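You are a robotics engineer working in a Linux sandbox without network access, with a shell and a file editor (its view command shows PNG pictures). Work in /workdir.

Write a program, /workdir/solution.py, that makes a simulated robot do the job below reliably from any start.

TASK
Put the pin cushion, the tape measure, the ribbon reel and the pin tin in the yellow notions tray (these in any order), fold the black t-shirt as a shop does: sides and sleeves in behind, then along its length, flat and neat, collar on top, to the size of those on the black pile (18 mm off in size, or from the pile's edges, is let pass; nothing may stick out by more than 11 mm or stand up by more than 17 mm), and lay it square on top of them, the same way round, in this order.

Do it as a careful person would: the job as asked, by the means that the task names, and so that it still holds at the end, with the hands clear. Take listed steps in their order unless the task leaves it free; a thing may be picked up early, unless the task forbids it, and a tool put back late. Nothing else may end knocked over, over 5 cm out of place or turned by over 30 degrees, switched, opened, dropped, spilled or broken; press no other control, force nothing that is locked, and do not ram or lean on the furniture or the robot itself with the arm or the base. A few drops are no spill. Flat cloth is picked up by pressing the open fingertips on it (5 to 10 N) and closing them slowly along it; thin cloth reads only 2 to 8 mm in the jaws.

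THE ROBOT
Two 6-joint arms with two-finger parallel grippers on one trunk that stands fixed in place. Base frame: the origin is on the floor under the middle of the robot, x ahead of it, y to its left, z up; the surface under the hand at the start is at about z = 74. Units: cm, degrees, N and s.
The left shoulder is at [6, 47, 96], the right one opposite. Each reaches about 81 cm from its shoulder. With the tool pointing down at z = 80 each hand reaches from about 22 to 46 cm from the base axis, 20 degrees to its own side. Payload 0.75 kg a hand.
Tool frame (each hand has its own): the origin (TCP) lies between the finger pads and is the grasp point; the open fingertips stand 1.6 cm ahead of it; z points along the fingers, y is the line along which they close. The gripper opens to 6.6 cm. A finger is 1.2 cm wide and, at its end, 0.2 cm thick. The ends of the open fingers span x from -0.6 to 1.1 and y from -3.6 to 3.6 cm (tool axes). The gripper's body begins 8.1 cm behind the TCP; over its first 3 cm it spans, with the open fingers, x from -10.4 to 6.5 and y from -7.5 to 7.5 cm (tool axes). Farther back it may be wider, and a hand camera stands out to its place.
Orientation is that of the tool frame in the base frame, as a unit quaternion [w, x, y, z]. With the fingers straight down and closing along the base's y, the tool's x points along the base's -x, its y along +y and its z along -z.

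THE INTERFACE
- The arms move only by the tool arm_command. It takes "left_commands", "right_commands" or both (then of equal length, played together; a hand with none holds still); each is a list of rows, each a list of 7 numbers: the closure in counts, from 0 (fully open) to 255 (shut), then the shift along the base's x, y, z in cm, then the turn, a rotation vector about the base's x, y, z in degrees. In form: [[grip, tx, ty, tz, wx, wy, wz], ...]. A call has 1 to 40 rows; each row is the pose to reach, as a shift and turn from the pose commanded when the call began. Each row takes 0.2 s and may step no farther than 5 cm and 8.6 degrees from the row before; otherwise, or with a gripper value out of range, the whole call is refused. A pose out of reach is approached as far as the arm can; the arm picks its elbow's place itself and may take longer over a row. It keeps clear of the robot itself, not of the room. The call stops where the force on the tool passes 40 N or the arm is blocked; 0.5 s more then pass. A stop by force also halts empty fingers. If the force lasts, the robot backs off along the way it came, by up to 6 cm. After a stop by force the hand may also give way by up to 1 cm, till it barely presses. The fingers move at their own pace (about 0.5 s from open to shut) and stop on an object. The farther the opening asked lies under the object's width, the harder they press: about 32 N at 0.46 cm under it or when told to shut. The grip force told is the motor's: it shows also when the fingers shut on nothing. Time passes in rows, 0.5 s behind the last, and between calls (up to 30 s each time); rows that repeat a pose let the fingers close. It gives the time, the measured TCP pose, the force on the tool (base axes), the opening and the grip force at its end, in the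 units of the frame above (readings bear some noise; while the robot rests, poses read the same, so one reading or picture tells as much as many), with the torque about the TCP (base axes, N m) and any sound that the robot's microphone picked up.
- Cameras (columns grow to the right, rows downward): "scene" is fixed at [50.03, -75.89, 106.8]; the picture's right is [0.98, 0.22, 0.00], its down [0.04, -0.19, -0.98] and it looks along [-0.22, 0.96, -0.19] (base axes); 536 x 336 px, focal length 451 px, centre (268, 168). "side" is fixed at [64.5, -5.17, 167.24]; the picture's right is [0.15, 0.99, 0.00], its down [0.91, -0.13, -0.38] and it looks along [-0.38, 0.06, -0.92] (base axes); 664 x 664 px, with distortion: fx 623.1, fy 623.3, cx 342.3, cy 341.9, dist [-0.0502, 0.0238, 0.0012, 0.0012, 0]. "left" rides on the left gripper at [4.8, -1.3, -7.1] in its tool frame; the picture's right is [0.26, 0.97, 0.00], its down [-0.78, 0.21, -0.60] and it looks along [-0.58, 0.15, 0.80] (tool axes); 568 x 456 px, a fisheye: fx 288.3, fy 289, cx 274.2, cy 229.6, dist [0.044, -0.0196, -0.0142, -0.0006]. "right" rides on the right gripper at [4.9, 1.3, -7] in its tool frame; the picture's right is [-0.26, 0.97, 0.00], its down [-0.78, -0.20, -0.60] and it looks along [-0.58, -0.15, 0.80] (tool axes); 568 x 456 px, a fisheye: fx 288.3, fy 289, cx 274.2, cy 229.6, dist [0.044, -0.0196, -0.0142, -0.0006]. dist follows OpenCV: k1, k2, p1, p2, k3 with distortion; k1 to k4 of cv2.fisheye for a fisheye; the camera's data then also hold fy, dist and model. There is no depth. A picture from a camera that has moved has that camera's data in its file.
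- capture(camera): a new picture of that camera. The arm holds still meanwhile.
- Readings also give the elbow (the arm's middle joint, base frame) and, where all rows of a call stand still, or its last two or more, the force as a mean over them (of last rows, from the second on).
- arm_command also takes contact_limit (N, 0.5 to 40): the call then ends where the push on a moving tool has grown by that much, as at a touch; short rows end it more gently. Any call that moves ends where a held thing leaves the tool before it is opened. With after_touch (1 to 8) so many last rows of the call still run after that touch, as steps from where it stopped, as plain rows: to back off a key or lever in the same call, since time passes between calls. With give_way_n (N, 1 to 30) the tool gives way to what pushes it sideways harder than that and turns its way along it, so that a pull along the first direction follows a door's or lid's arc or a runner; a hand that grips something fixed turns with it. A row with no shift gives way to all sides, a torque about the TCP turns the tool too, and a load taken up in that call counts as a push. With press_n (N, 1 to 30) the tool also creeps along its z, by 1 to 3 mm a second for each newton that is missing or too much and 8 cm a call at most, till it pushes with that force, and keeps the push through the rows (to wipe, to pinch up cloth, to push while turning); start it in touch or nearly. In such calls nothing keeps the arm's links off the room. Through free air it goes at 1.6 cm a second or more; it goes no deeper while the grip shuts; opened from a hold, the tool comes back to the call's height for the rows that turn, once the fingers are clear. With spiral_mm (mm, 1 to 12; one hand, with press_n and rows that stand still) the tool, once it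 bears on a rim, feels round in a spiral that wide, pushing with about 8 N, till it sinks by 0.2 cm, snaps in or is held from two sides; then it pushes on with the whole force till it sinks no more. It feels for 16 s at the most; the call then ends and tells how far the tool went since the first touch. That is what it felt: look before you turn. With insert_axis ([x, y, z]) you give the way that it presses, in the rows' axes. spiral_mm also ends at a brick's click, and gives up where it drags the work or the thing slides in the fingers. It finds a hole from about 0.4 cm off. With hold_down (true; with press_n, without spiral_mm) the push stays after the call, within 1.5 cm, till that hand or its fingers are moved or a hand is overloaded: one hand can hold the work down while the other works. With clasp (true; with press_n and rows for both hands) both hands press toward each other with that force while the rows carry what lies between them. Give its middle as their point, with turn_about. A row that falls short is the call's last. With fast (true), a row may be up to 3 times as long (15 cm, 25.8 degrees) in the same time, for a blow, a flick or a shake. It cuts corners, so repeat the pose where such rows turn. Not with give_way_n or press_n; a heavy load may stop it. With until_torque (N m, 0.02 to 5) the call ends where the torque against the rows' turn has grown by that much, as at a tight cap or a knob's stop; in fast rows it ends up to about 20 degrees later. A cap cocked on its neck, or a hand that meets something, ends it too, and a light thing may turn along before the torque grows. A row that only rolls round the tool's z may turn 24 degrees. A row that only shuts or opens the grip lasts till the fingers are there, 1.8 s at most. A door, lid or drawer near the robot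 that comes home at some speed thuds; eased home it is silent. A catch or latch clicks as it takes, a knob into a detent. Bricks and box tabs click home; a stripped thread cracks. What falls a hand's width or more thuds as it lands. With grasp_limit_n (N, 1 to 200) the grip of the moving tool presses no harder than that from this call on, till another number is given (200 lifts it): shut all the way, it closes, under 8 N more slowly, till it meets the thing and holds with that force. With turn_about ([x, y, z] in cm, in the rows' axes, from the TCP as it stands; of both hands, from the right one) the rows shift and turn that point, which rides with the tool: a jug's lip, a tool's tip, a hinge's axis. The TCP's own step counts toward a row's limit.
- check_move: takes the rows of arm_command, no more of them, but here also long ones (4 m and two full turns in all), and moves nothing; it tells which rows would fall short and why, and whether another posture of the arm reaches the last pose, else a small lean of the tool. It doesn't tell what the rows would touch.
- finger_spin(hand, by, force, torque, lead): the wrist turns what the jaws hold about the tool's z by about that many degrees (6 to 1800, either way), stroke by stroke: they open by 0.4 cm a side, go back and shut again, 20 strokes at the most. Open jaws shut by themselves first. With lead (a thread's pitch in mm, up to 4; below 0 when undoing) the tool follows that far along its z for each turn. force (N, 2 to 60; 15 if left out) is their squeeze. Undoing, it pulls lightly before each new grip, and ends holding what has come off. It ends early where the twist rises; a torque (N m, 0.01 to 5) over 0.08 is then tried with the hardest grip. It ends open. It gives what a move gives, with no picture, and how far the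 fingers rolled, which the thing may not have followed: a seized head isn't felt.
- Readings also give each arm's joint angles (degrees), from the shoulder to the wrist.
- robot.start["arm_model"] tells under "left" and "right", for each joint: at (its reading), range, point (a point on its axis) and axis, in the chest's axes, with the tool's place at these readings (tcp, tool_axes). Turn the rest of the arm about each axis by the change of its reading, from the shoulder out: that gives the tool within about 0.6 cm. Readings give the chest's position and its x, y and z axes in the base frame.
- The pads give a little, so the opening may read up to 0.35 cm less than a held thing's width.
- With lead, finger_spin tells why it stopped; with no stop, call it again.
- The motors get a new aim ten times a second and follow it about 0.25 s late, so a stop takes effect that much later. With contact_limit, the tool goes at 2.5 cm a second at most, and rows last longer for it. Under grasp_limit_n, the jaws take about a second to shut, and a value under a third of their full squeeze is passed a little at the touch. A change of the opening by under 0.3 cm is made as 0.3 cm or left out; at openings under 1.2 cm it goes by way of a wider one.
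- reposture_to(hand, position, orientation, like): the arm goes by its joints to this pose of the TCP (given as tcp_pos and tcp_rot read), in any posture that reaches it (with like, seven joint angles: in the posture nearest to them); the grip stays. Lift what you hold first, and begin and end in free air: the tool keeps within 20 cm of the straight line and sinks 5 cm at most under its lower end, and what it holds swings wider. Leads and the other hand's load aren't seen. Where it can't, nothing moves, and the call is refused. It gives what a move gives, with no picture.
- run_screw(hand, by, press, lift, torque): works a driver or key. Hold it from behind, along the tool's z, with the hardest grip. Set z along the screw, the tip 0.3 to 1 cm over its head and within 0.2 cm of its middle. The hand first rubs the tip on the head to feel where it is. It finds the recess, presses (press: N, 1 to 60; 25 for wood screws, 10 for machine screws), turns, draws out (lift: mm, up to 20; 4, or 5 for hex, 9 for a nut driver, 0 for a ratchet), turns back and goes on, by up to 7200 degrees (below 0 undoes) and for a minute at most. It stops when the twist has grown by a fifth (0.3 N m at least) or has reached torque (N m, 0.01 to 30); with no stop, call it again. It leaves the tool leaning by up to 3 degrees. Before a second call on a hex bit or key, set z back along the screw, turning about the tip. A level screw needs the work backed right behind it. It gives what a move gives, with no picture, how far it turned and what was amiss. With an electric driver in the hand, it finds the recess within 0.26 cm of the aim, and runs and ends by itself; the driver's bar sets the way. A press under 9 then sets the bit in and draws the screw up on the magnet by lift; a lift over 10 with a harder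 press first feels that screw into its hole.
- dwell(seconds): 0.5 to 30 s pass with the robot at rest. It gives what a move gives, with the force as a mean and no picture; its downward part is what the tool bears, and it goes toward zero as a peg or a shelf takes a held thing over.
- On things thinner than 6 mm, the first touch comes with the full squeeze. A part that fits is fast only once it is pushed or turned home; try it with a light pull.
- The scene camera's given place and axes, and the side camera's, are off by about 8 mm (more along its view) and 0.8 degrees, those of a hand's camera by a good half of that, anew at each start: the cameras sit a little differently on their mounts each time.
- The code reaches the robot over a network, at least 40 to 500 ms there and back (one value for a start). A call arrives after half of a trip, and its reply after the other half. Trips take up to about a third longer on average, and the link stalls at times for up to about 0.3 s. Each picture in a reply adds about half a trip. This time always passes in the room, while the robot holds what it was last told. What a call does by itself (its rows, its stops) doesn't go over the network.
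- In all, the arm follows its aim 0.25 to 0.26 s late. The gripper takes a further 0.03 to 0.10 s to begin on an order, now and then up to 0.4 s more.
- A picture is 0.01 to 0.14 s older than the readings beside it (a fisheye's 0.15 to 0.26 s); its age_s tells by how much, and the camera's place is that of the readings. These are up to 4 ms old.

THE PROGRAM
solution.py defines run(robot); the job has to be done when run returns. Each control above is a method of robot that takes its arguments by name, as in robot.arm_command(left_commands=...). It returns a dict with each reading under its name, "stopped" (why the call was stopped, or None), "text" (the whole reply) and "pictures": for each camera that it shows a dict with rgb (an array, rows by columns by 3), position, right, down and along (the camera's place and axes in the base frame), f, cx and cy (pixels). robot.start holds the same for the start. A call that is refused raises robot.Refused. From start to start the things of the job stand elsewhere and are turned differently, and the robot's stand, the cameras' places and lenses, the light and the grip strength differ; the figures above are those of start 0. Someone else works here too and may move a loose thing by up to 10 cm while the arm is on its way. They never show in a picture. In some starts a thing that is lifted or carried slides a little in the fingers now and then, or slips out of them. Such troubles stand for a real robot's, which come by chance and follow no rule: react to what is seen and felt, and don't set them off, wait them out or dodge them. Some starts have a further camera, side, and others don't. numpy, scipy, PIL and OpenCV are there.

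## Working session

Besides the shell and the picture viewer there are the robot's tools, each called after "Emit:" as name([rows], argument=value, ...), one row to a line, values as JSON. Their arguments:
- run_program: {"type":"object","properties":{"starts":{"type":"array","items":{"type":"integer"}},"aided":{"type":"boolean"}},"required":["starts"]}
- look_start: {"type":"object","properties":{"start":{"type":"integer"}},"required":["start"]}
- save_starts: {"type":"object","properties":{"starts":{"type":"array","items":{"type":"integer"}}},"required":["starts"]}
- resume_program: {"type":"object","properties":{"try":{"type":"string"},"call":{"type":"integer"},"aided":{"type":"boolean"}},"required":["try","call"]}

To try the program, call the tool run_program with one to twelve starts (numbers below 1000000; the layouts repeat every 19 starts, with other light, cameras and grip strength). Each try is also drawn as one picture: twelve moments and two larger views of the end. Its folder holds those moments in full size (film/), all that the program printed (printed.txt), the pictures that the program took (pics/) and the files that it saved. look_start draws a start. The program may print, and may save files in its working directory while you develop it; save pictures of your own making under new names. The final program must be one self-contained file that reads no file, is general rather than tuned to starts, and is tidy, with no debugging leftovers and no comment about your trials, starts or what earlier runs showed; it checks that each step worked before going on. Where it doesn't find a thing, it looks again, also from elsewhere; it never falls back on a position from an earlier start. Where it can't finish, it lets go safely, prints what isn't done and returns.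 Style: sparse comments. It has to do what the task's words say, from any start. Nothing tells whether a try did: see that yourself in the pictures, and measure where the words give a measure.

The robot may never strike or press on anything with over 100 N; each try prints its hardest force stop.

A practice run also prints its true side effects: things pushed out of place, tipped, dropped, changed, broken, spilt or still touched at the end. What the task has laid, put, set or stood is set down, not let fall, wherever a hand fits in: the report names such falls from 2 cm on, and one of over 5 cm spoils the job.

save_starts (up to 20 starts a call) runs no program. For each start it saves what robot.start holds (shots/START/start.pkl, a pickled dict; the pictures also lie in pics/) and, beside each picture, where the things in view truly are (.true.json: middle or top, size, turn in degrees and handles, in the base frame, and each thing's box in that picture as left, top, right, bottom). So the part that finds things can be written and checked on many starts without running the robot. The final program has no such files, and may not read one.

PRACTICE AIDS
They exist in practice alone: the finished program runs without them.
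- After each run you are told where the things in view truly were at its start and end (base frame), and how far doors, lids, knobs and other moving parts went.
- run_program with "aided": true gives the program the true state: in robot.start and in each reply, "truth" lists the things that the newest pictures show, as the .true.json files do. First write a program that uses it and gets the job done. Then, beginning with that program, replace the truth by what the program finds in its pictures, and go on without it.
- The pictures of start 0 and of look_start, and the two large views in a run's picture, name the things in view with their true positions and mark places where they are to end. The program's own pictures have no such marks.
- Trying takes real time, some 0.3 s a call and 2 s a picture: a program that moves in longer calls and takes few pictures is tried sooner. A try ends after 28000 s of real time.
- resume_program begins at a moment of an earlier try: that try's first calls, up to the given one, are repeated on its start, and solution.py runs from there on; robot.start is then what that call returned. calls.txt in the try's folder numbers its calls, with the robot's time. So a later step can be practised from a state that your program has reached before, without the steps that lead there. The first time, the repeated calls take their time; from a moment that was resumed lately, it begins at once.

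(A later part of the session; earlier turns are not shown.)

View /workdir/tmp/a.png

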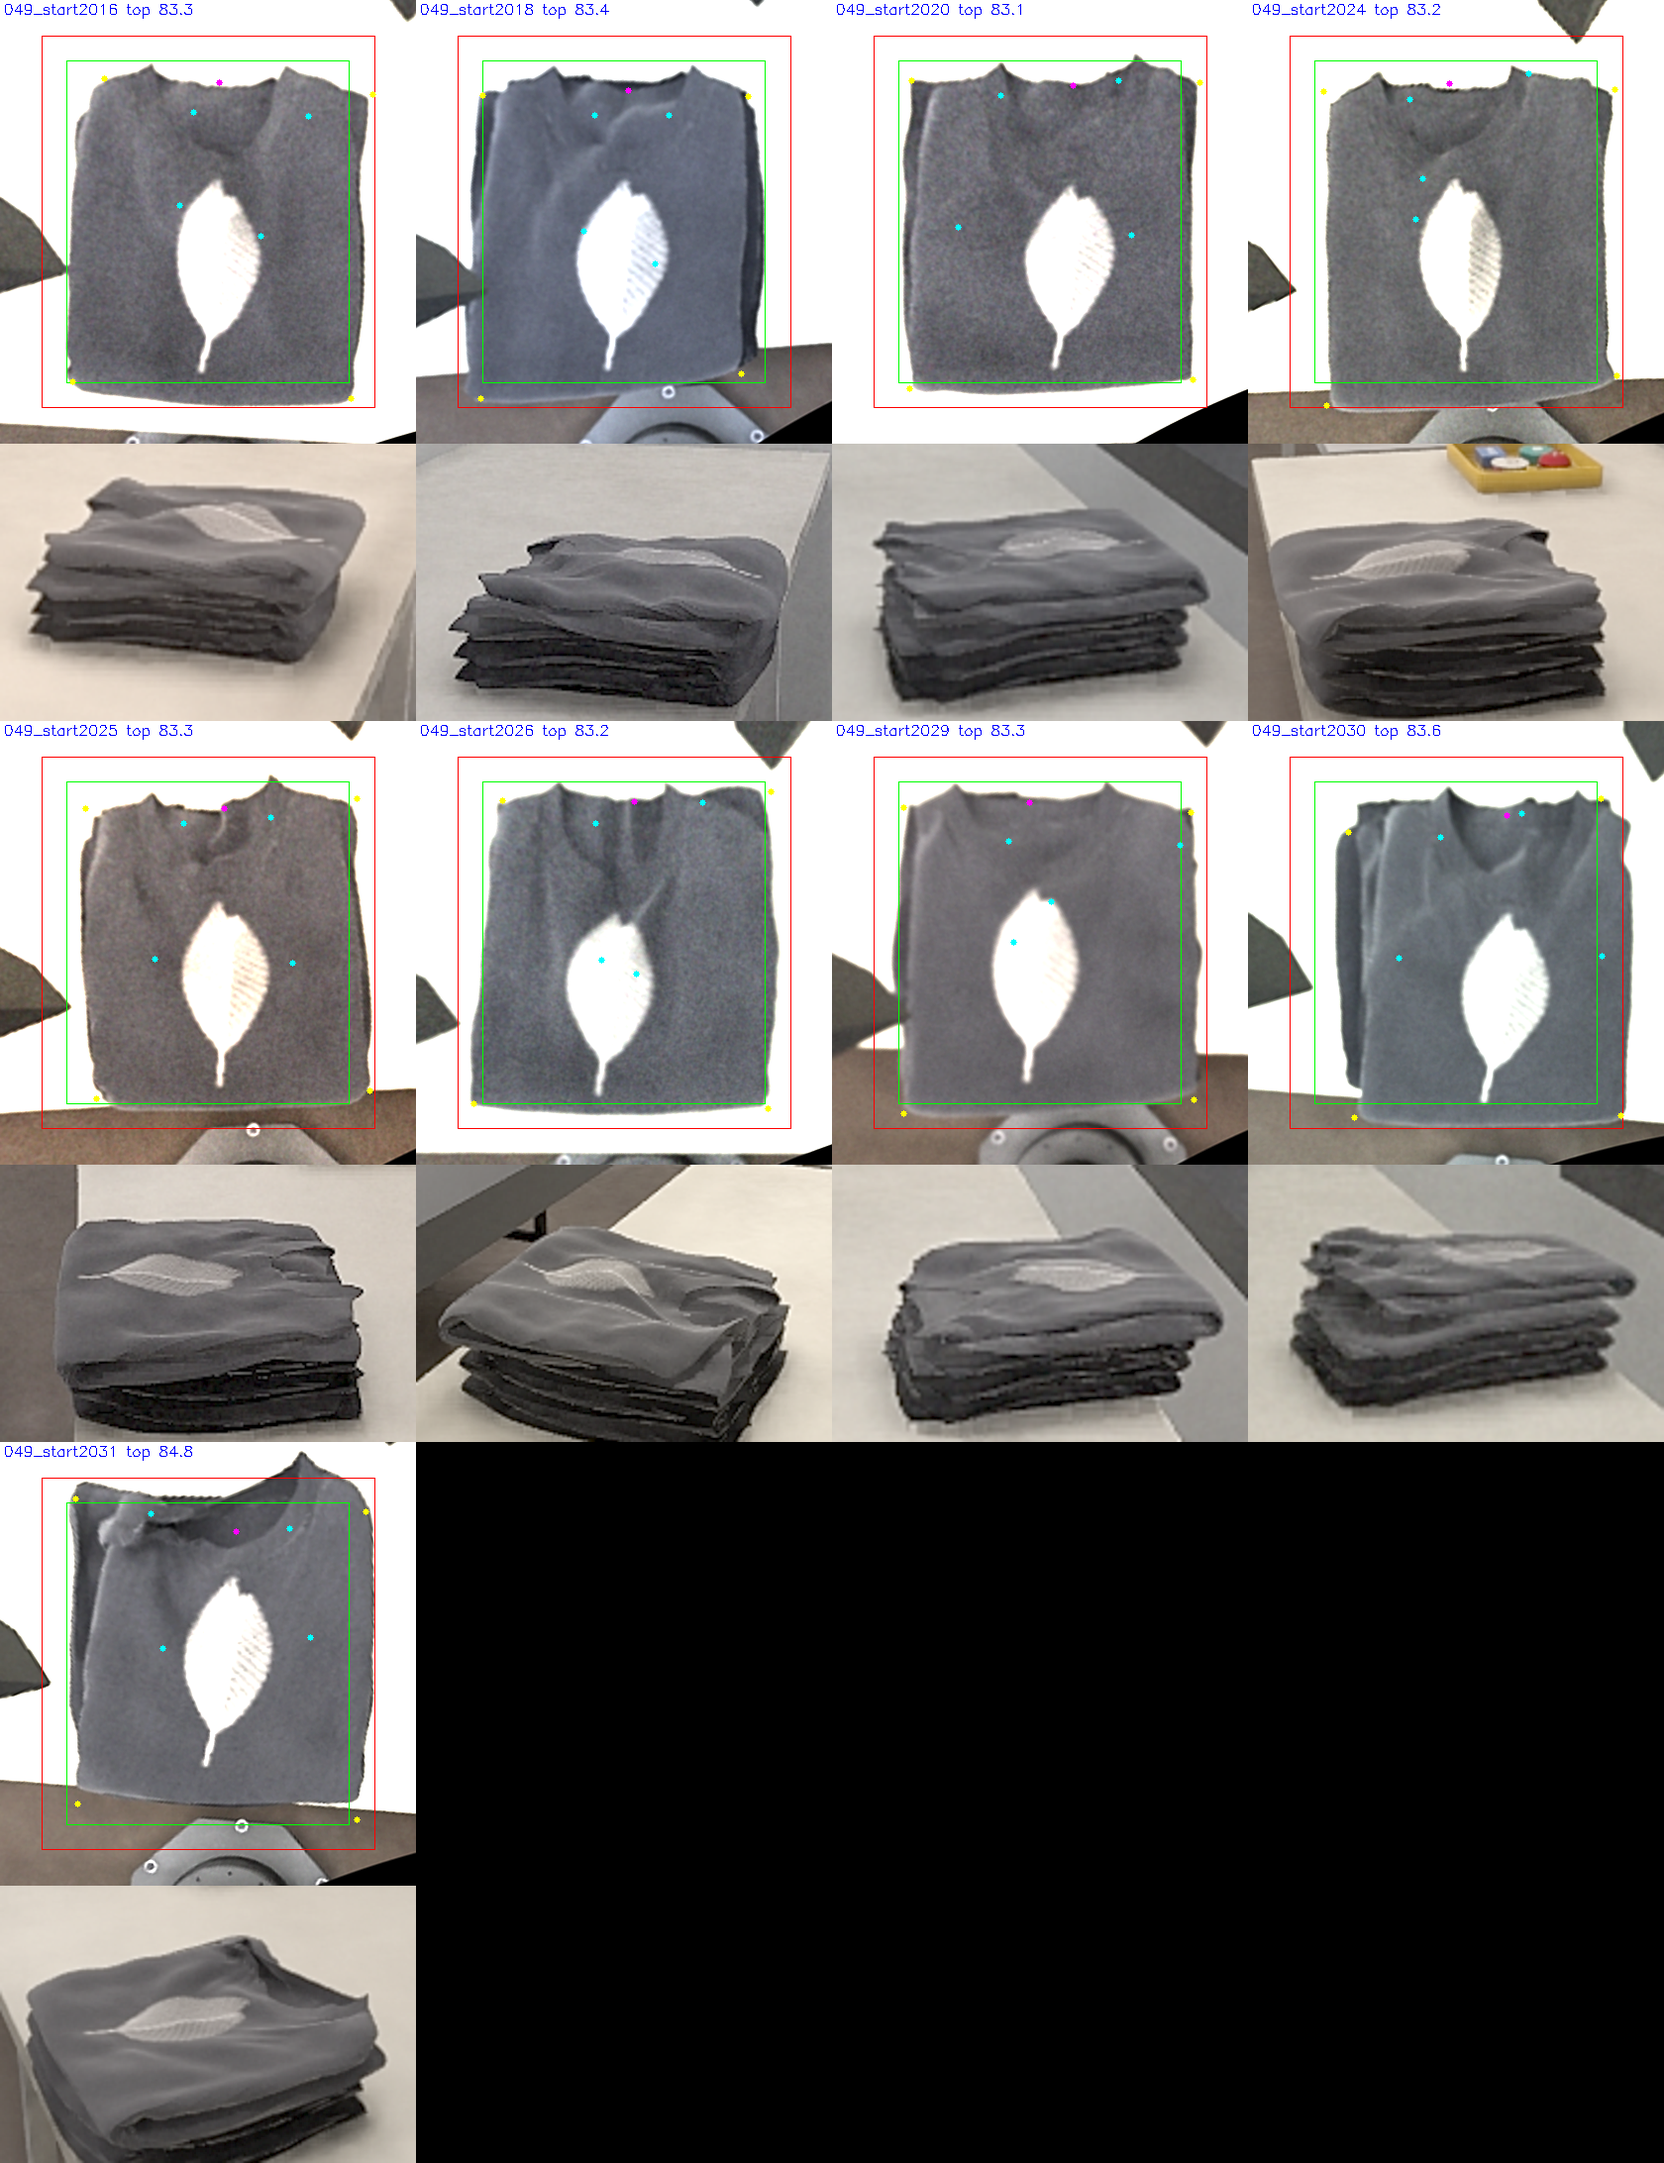

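```bash
cd /workdir; R=1 C=12 N=12 H=150 python tmp/seq.py 049; cp tmp/a.png tmp/b.png
```

```text
(no output)
```

View /workdir/tmp/b.png

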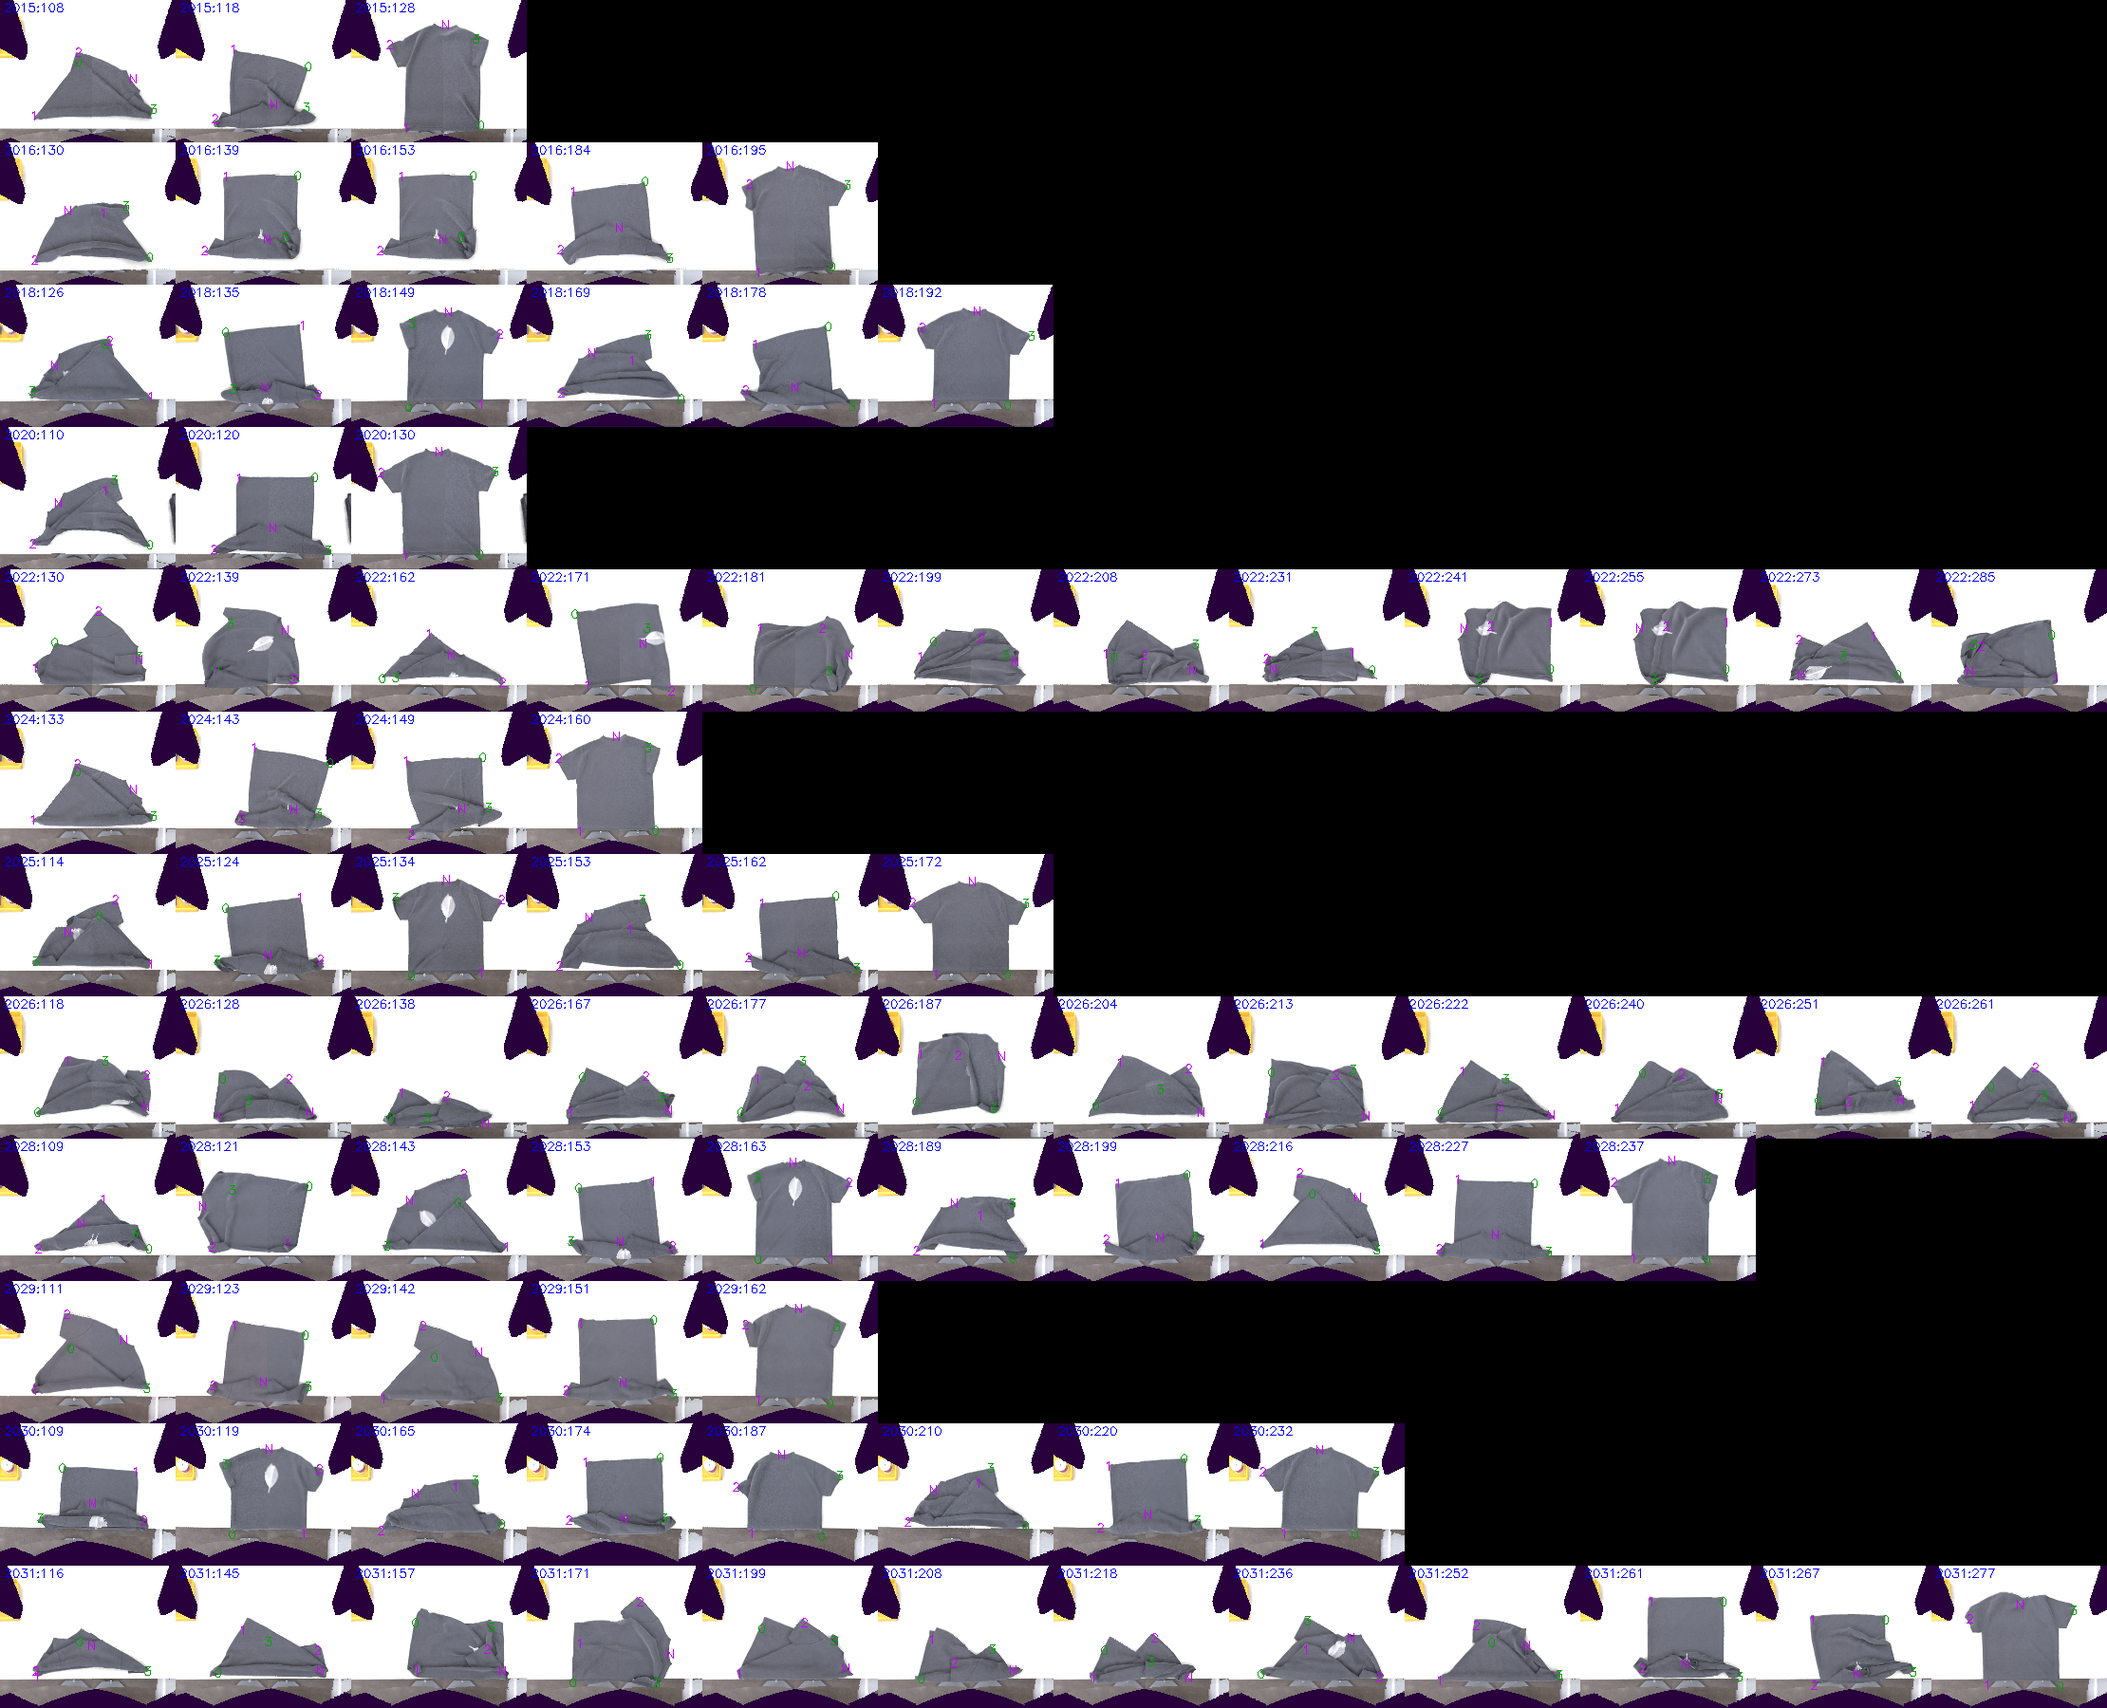

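```bash
cd /workdir; wc -l dev/*.py solution.py; cat dev/build.sh; ls runs | tail -15
```

```text
     2 dev/_resume.py
   125 dev/_var.py
   309 dev/a_motion.py
   217 dev/b_vision.py
    58 dev/base0.py
   267 dev/c_notions.py
    65 dev/cal.py
    27 dev/cal2.py
    59 dev/cal3.py
    38 dev/cal4.py
    45 dev/cal5.py
    39 dev/cam.py
   213 dev/d_a_pile.py
   187 dev/d_cloth.py
   187 dev/d_spread.py
   105 dev/dbg.py
   362 dev/e_fold.py
    49 dev/exp1.py
    82 dev/exp10.py
    26 dev/exp11.py
    45 dev/exp12.py
    34 dev/exp13.py
    40 dev/exp14.py
    30 dev/exp15.py
    21 dev/exp16.py
    20 dev/exp17.py
     9 dev/exp18.py
    29 dev/exp19.py
    23 dev/exp2.py
    22 dev/exp20.py
    42 dev/exp21.py
    19 dev/exp22.py
    16 dev/exp23.py
    23 dev/exp24.py
    12 dev/exp25.py
    16 dev/exp26.py
   111 dev/exp27.py
    33 dev/exp28.py
    20 dev/exp29.py
    19 dev/exp3.py
    25 dev/exp4.py
    19 dev/exp5.py
    28 dev/exp6.py
    60 dev/exp7.py
    21 dev/exp8.py
    38 dev/exp9.py
    39 dev/f_main.py
    51 dev/lib10.py
   178 dev/old_motion.py
    17 dev/resume.py
    28 dev/tex.py
  1886 solution.py
  5436 total
#!/bin/sh
cd /workdir/dev
cat a_motion.py b_vision.py c_notions.py $(ls d_*.py e_*.py f_*.py 2>/dev/null) dbg.py "$@" > ../solution.py
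python -m py_compile ../solution.py
048_start2030
048_start2031
048_start2032
049_start2015
049_start2016
049_start2018
049_start2020
049_start2022
049_start2024
049_start2025
049_start2026
049_start2028
049_start2029
049_start2030
049_start2031
```

```bash
cd /workdir; cat dev/e_fold.py
```

```text
# ---------------------------------------------------------------- folding

FOLDED, STRIP = np.array([23.3, 20.6]), 19.8
PATIENCE = 800.0


def inward(hand, yaw, tilt=24):
    """Closing along the heading yaw and leaning off the other hand, so that the two fit side by side."""
    return tool(yaw - 90 * SIDE[hand], tilt)


class Folder(Spreader):

    def pat(self, pats, z=TABLE):
        """pats: {hand: [(xy, rot)]}. Presses the open fingertips down there to set the creases."""
        paths = {h: [] for h in pats}
        for h in pats:
            for xy, rot in pats[h]:
                lean = 0.9 * norm(leaning(h, at(xy, z), rot).apply([0, 0, 1.0])[:2])
                paths[h] += [(at(xy, z + lean + dz), rot, counts(5.0)) for dz in (5.5, 1.5, -0.3, -0.3, 5.5)]
        self.arms.move(paths)

    def outline_frame(self, size):
        """Frame in the middle of the oblong silhouette, with its length and its width."""
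        chart = self.chart
        core = chart.grown(chart.grown(self.mask, -2), 2)
        middle, angle, *_ = chart.box(core)
        pose, size = fit_rectangle(outline(chart, self.mask)[None], (*middle, angle), np.array(size), 3.0)
        frame = Frame(pose, pose[2])
        ahead = frame.local(chart.xy[self.mask])[:, 0]
        return Frame(frame.place((ahead.max() + ahead.min()) / 2, 0), pose[2]), np.ptp(ahead) + chart.cell, size[1] + chart.cell

    def end_of(self, frame, left, sign):
        """How far ahead (sign 1) or back (sign -1) the silhouette reaches on a line along the frame."""
        points = frame.local(self.chart.xy[self.mask])
        return sign * (np.max(sign * points[np.abs(points[:, 1] - left) < 0.7, 0], initial=-99) + self.chart.cell / 2)

    def side_of(self, frame, ahead, sign):
        """How far to the left (sign 1) or the right (sign -1) the silhouette reaches, for each step along the frame."""
        points = frame.local(self.chart.xy[self.mask])
        return np.array([np.max(sign * points[np.abs(points[:, 0] - a) < 0.5, 1], initial=0) for a in ahead]) + self.chart.cell / 2

    def flip(self, hand, tip, frame, across, ahead=None, closing=None):
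        """Pegs a tip of the silhouette and lays it over in a low arc, as a mirror at across / 2 from the frame's axis would."""
        arms, s = self.arms, SIDE[hand]
        into = self.corner(tip)[1]
        rot = level_tool(hand, tip, (into if closing is None else closing) + 90)
        if not self.pegs({hand: (tip, into, rot)}, 2.0):
            return
        start, yaw = arms.aim[hand][0][:2], yaw_of(rot)
        here = frame.local(start)
        goal = frame.place(here[0] if ahead is None else ahead, s * min(across - s * here[1], s * here[1] - 2))
        turn, lean = np.clip(wrap(2 * (frame.yaw - yaw)), -90, 90), 0 if ahead is None else 15
        low = 1.3 + np.clip(2 * (distance(hand, goal) - 70.5), 0, 4)
        arc = [(at(start + a * (goal - start), TABLE + 0.27 * norm(goal - start) * (1 - abs(2 * a - 1) ** 1.6) + low * min(1, 4 * a)),
                tool(yaw + a * turn, lean * a, frame.yaw + 90 * s), None) for a in np.linspace(0, 1, 9)[1:]]
        self.bear({hand: arc}, [hand], step=3)
        self.let_go([hand], 2.5)

    def fold_sleeves(self, frame):
        """Returns the frame between the collar's tips, with both sleeves laid over the back."""
        goal = Frame((np.clip(64.5, self.near + 35, self.near + 40.5), 0), 0)
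        for _ in range(3):
            if norm(frame.origin - goal.origin) > 2:
                step = Frame((max(goal.origin[0], frame.origin[0] - 7), 0), 0)
                self.shove(frame, step, max(self.near + 4, 32) - step.origin[0], 12)
                self.survey()
                frame = self.fit_shape() or step
        for h, s in SIDE.items():
            for _ in range(3):
                self.flip(h, self.extreme(turned([0.25, s], frame.yaw)), frame, STRIP + 0.1)
                self.survey()
                side = self.side_of(frame, np.arange(-4, -19, -1), s)
                log("SIDES", side[::2].round(1))
                if side.max() < STRIP / 2 + 1.7:
                    break
            else:
                raise Slip("a sleeve would not stay folded in")
        return frame

    def fold_sides(self, frame):
        """Slides the hem onto the table and lays its corners over."""
        goal = Frame((max(self.near + 2.5, 28) + LENGTH, 0), 0)
        for _ in range(3):
            self.shove(frame, goal, 63.5 - goal.origin[0], 8, 0.7)
            self.survey()
            frame = Frame(goal.place(self.end_of(goal, 0, 1) + 1.3, 0), 0)
            log("AHEAD", frame.origin - goal.origin)
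            if frame.origin[0] > goal.origin[0] - 4:
                break
        back = self.end_of(goal, 0, -1)
        levels = np.r_[back + np.arange(43, 24, -2), back + 5]
        left, right = self.side_of(goal, levels, 1), self.side_of(goal, levels, -1)
        slope, middle = np.polyfit(levels - back, (left - right) / 2, 1, w=np.r_[np.ones(10), 2.0 * (left[-1] + right[-1] > 28)])
        frame = Frame(goal.place(back, middle), np.degrees(np.arctan(slope)))
        log("HEM", frame.origin, frame.yaw, left[-1], right[-1])
        for h, s in SIDE.items():
            for _ in range(3):
                tip = self.extreme(turned([-0.4, s], frame.yaw))
                log("CORNER", h, frame.local(tip))
                if s * frame.local(tip)[1] > STRIP / 2 + 1.5:
                    self.flip(h, tip, frame, STRIP - 1.1, 0.9, frame.yaw - 75 * s)
                    self.survey()

    def fold_lengthwise(self):
        frame, length, width = self.outline_frame((46, STRIP))
        sides = np.array([self.side_of(frame, np.arange(19, -22, -2), s) for s in (1, -1)])
        lefts = {h: s * (width / 2 - 2.2) for h, s in SIDE.items()}
        hem = {h: self.end_of(frame, lefts[h], -1) for h in HANDS}
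        log("STRIP", frame.origin, frame.yaw, length, width, hem, sides[:, ::2].round(1))
        side_shot(self.arms)
        if length < LENGTH - 4 or abs(width - STRIP) > 2 or np.abs(sides - width / 2).max() > 2:
            raise Slip("the sides are not folded in straight")
        if not self.pegs({h: (frame.place(hem[h], lefts[h]), frame.yaw, inward(h, frame.yaw)) for h in HANDS}, 2.0):
            raise Slip("the hem could not be pinched")
        line = Frame(frame.place((24 - frame.origin[0]) / along(frame.yaw)[0], 0), frame.yaw)
        top = length / 2 - np.mean(list(hem.values())) - 10.5
        self.carry(lefts, [(line, 2.5, 5), (line, -1, 20), (line, 0.3 * top, 20), (line, top - 12, 14)], rest=2)
        line, top = self.collar_end(line, top)
        self.carry(lefts, [(line, top - 7.2, 9), (line, top - 2.4, 4), (line, top - 0.3, 1.8)], step=2)
        self.lay_down(HANDS, line.yaw)

    def carry(self, lefts, points, step=3.0, **options):
        """Moves both hands side by side through points (frame, ahead, height over the table)."""
        self.bear({h: [(at(f.place(ahead, lefts[h]), TABLE + z), inward(h, f.yaw), None) for f, ahead, z in points]
                   for h in HANDS}, step=step, **options)

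    def collar_end(self, line, top):
        """Looks past the held hem: the line through the middle of the shoulders, and how far along it the collar ends."""
        chart = Chart(top - 6, top + 6, -15, 15, 0.2)
        window = Chart(0, 1, 0, 1, 0.2)
        window.xy, window.x = line.origin + turned(chart.xy, line.yaw), chart.x
        black = np.ones(chart.x.shape, bool)
        for h in HANDS:
            colour, seen = self.eyes.picture(h).top(window, TABLE + 0.5)
            black &= dark(colour) | ~seen
        points = chart.xy[chart.blobs(chart.grown(chart.grown(black, -0.2), 0.2), 1)[0]]
        end = points[:, 0].max()
        band = points[np.abs(points[:, 0] - end + 3.8) < 0.6, 1]
        log("COLLAR end", top, end, band.min(), band.max(), line.place(end, (band.min() + band.max()) / 2))
        if abs(end - top) > 5 or not 17 < np.ptp(band) < 24:
            return line, top
        return Frame(line.place(0, (band.min() + band.max()) / 2), line.yaw), end

    def bundle(self):
        """Frame, length and width of the folded shirt on the table."""
        self.survey()
        frame, length, width = self.outline_frame((24, FOLDED[1]))
        widest = np.abs(frame.local(self.chart.xy[self.mask])[:, 1]).max()
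        log("BUNDLE", frame.origin, frame.yaw, length, width, widest)
        side_shot(self.arms)
        if not 21 < length < 28 or abs(width - FOLDED[1]) > 2.2 or widest > width / 2 + 2:
            raise Slip("the shirt is not folded to size")
        return frame, length, width

    def twist(self, spot, by):
        """Turns the folded shirt under the left hand's open fingertips."""
        yaw = radial("left", spot) - by / 2
        self.arms.bear_on({"left": [(at(spot, TABLE + z), tool(yaw), OPEN) for z in (6, 2.5, 0.8)]}, 4.5)
        self.arms.move({"left": [(None, tool(yaw + a), None) for a in np.linspace(0, by, 5)[1:]]
                        + [(at(spot, TABLE + z), None, None) for z in (3, 8)]}, step=2.5, turn=6)

    def turn_round(self):
        """Sets the creases, twists the folded shirt half round under one hand, and slides it away to make room for the pile."""
        frame, length, width = self.bundle()
        self.pat({h: [(frame.place(a, s * (width / 2 - 1.3)), inward(h, frame.yaw)) for a in (length / 2 - 4.5, length / 2 - 13.5)]
                  for h, s in SIDE.items()})
        self.arms.rest("right")
        spot = np.array([max(self.near + 12, 44), 7.0])
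        rot = level_tool("left", frame.origin, radial("left", frame.origin))
        sunk = self.arms.bear_on({"left": [(at(frame.origin, TABLE + z), rot, OPEN) for z in (8, 3, 0.9)]}, 3.3)["left"]
        self.arms.move({"left": [(at(spot, TABLE + z), rot, None) for z in (0.8 - sunk, 3, 5)]}, step=2.5)
        turn = 180 - frame.yaw
        for _ in range(3):
            if abs(turn) > 20:
                self.twist(spot, 1.05 * turn)
                frame = self.bundle()[0]
                spot, turn = frame.origin, wrap(-frame.yaw - 45, 180) + 45
        goal = Frame((self.pile.station[0] + 28, 0), 0)
        for _ in range(3):
            if frame.origin[0] < goal.origin[0] - 4 or abs(frame.yaw) > 10:
                self.shove(frame, goal, 62 - goal.origin[0], 7.7, 0.9)
                frame, *size = self.bundle()
        self.pile.beside = frame.origin, frame.yaw, np.array(size) / 2
        self.arms.rest("left")

    def fold(self):
        """Folds the shirt, beginning anew where a step fails."""
        while self.arms.reply["time_s"] < PATIENCE:
            try:
                log("STEP")
                if frame := self.advance():
                    log("FLAT")
                    self.fold_sides(self.fold_sleeves(frame))
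                    self.fold_lengthwise()
                    return self.turn_round()
            except Slip as slip:
                log("SLIP", slip)
                if not any(map(self.holds, HANDS)):
                    self.arms.withdraw()
        raise Trouble("the shirt could not be folded neatly")


# ---------------------------------------------------------------- onto the pile

INSET, BITE = 4.8, 3.6


def edge_on(hand, yaw, pitch, dip):
    """Fingers pointing at the other hand and dipping, then turned over about the line between the hands."""
    return Rot.from_euler("yz", [pitch, yaw], degrees=True) * tool(0, 90 - dip, -90 * SIDE[hand])


class Stacker(Folder):

    def scoop(self, frame, ahead, press):
        """Slips a finger under each side of the folded shirt and shuts on it; returns the pitch that the reach demands.

        The jaws' opening tells whether they have all its layers; if not, they let go and None is returned.
        """
        down, shut, opening, dip = {}, {}, 6.4, 56
        sides = {h: self.side_of(frame, [ahead], s)[0] for h, s in SIDE.items()}
        lag = min(range(0, -31, -3), key=lambda pitch: sum(
            Posture(h, at(frame.place(ahead, s * (sides[h] - BITE)), TABLE), edge_on(h, frame.yaw, pitch, dip)).lack()
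            for h, s in SIDE.items()))
        for h, s in SIDE.items():
            rot = edge_on(h, frame.yaw, lag, dip)
            closing = rot.apply([0, -s, 0])

            def pose(inside, width, dz):
                xy = frame.place(ahead, s * (sides[h] - inside))
                return at(xy, pressing(h, xy, rot) + dz) + width / 2 * closing, rot, counts(width)

            down[h] = [pose(-1, opening, dz) for dz in (7, 2, 0.5, -press)]
            shut[h] = [pose(k * (BITE + 1) - 1, (1 - k) * opening, 0.8 * max(k - 0.35, 0) - press) for k in np.linspace(0, 1, 7)[1:]]
        if self.grasp(down, shut, False, 7.5) and min(map(self.arms.width, HANDS)) > 0.42:
            return lag
        log("TAKE missed", [self.arms.width(h) for h in HANDS])
        self.let_go(HANDS, opening)

    def take_bundle(self):
        """Takes the folded shirt by both sides of its open end."""
        for press in (0.2, 0, 0.5, 0.2):
            frame, length, width = self.bundle()
            lag = self.scoop(frame, INSET - length / 2, press)
            if lag is not None:
                grips = np.array([frame.local(self.arms.aim[h][0][:2]) for h in HANDS])
                log("TAKE", lag, grips, [self.arms.width(h) for h in HANDS])
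                return Frame(frame.place(*grips.mean(0)), frame.yaw), np.ptp(grips[:, 1]) / 2, lag, width
        raise Slip("the folded shirt could not be taken up")

    def turn_over(self, half, points, **options):
        """Moves both hands, twice half apart, through points (frame, ahead, height over the table, pitch, dip)."""
        self.bear({h: [(at(f.place(ahead, s * half), TABLE + z), edge_on(h, f.yaw, pitch, dip), None)
                       for f, ahead, z, pitch, dip in points] for h, s in SIDE.items()}, lean=False, **options)

    def lay_on_pile(self):
        """Hangs the folded shirt taut from its open end and lays it on the pile fold first, which turns it face up."""
        pile, arms = self.pile, self.arms
        frame, half, lag, width = self.take_bundle()
        goal, end = Frame(pile.top(), pile.top()[2]), FOLDED[0] / 2
        top, high = pile.height, pile.height + FOLDED[0] + 1.6 - INSET
        log("TOP", pile.top(), pile.mark)
        pile.beside = None
        try:
            self.turn_over(half, [(frame, -1.5, 5, lag + 8, 40)], step=3)
            self.turn_over(width / 2 - 0.2, [(frame, -3.5, 12, lag + 35, 18)], step=3, rest=2)
            half = norm(arms.tip("left") - arms.tip("right")) / 2 + 0.1
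            log("TAUT", width / 2 - 0.2, half)
            self.turn_over(half, [(frame, -4.5, 20, lag + 62, 3), (frame, -5, high + 3, 75, 0),
                                  (goal, -end - 0.4, high + 3, 80, 12)], step=3, rest=3)
            side_shot(arms, "scene")
            self.turn_over(half, [(goal, -end - 0.4, high, 85, 12), (goal, 2.1 - end, high - 2.5, 95, 10),
                                  (goal, end - INSET - 4.5, top + 5.5, 150 + lag, -12),
                                  (goal, end - INSET + 0.8, top + 1.5, 175 + lag, -25)], step=2)
        except Slip:
            arms.move({h: [(at(arms.aim[h][0], TABLE + 14), None, None)] for h in HANDS}, lean=False)
            raise
        finally:
            self.slip_out(goal.yaw)
        return goal

    def slip_out(self, yaw):
        """Opens the fingers, draws them out sideways and turns the hands back."""
        paths = {}
        for h, s in SIDE.items():
            tip, rot = self.arms.aim[h]
            up, back = rot.apply([0, 1.0, 0]), -rot.apply([0, 0, 1.0])
            up *= np.sign(up[2])
            paths[h] = [(tip + 1.3 * up + far * back, None, counts(2.6)) for far in (0, 5)] + [(tip + 8 * back + 8 * UP, None, None)]
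            paths[h] += [(None, tool(yaw, 45, yaw - 90 * s) * Rot.from_euler("z", s * roll, degrees=True), None) for roll in (-100, 0)]
        self.arms.move(paths, lean=False, step=2.5)

    def smooth(self, goal):
        """Pats the shirt on the pile flat, from its middle out to its sides."""
        z, last = TABLE + self.pile.height - 0.2, max(-9.7, self.near - 0.5 - goal.origin[0])
        flanks = {h: [(goal.place(a, 5.5 * s), tool(goal.yaw - 90 * s)) for a in (-5, 1)] for h, s in SIDE.items()}
        self.arms.rest("left")
        self.pat({"right": [(goal.place(a, 0), tool(goal.yaw)) for a in (6.5, 2, -2, -6, last)] + flanks["right"]}, z)
        self.arms.rest("right")
        self.pat({"left": flanks["left"]}, z)
        self.pat({h: [(goal.place(a, 8 * s), inward(h, goal.yaw)) for a in (-7.2, 4.8, -1.2)] for h, s in SIDE.items()}, z)
        self.arms.rest("left")

    def inspect(self, goal):
        """The size of the shirt's outline on the pile; it has to lie there square and face up."""
        edge, patch, raised = self.pile.sight()
        edge = raised(edge, self.pile.height + 1.1)
        pose, size = fit_rectangle(edge[None], (*goal.origin, goal.yaw), FOLDED, 3.0)
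        out = off_square(edge, pose[:2], pose[2], size / 2).max()
        log("ONPILE", goal.local(pose[:2]), pose[2] - goal.yaw, size, out, len(patch) and goal.local(raised(patch, self.pile.height + 2).mean(0)))
        side_shot(self.arms)
        side_shot(self.arms, "scene")
        collar_away = len(patch) and goal.local(raised(patch, self.pile.height + 2).mean(0))[0] < 0
        if not collar_away or np.abs(size - FOLDED).max() > 3 or out > 2.5 or norm(pose[:2] - goal.origin) > 2:
            raise Slip("the shirt does not lie neatly on the pile")
        return size

    def take_off(self):
        """Gets the shirt into the left hand, from on the pile or beside it, and holds it out of the pile's way."""
        arms, pile = self.arms, self.pile
        arms.withdraw()
        for _ in range(3):
            middle = pile.pose[:2]
            if not self.gather({"left": (middle, level_tool("left", middle, 0))}, pile.height):
                self.let_go(["left"])
                self.survey()
                edge = outline(self.chart, self.mask)
                crowded = 3 * np.maximum(6 - off_square(edge, middle, pile.pose[2], pile.size / 2), 0)
                tips = {h: edge[np.argmin(np.linalg.norm(edge - SHOULDER[h][:2], axis=1) + crowded)] for h in HANDS}
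                hand = "left" if distance("left", tips["left"]) < 67 else "right"
                arms.rest(other(hand))
                if self.pinch({hand: self.corner(tips[hand], 2.5)}) and hand == "right":
                    arms.move({hand: [(arms.aim[hand][0] + 35 * UP, None, None), (at(middle, TABLE + 35), None, None),
                                      (at(middle, TABLE + pile.height + 5), None, None)]})
            if self.holds("left"):
                arms.move({"left": [(at(arms.aim["left"][0], 128), None, None), ((42, 22, 130), tool(-30, 50), None)]})
                pile.beside = None
                return
            arms.withdraw()
        raise Trouble("the shirt could not be taken up anew")

    def stack(self):
        """Folds the shirt and lays it on the pile; if it does not land well, it is taken off and folded anew."""
        pile = self.pile
        while True:
            self.fold()
            pile.fetch()
            try:
                goal = self.lay_on_pile()
                self.smooth(goal)
                return pile.topped(self.inspect(goal))
            except Slip as slip:
                log("SLIP", slip)
                if self.arms.reply["time_s"] > PATIENCE:
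                    pile.topped(FOLDED)
                    raise
            self.take_off()
            pile.measure()
            pile.slide(pile.home, np.array([4, 4, 16]))
```

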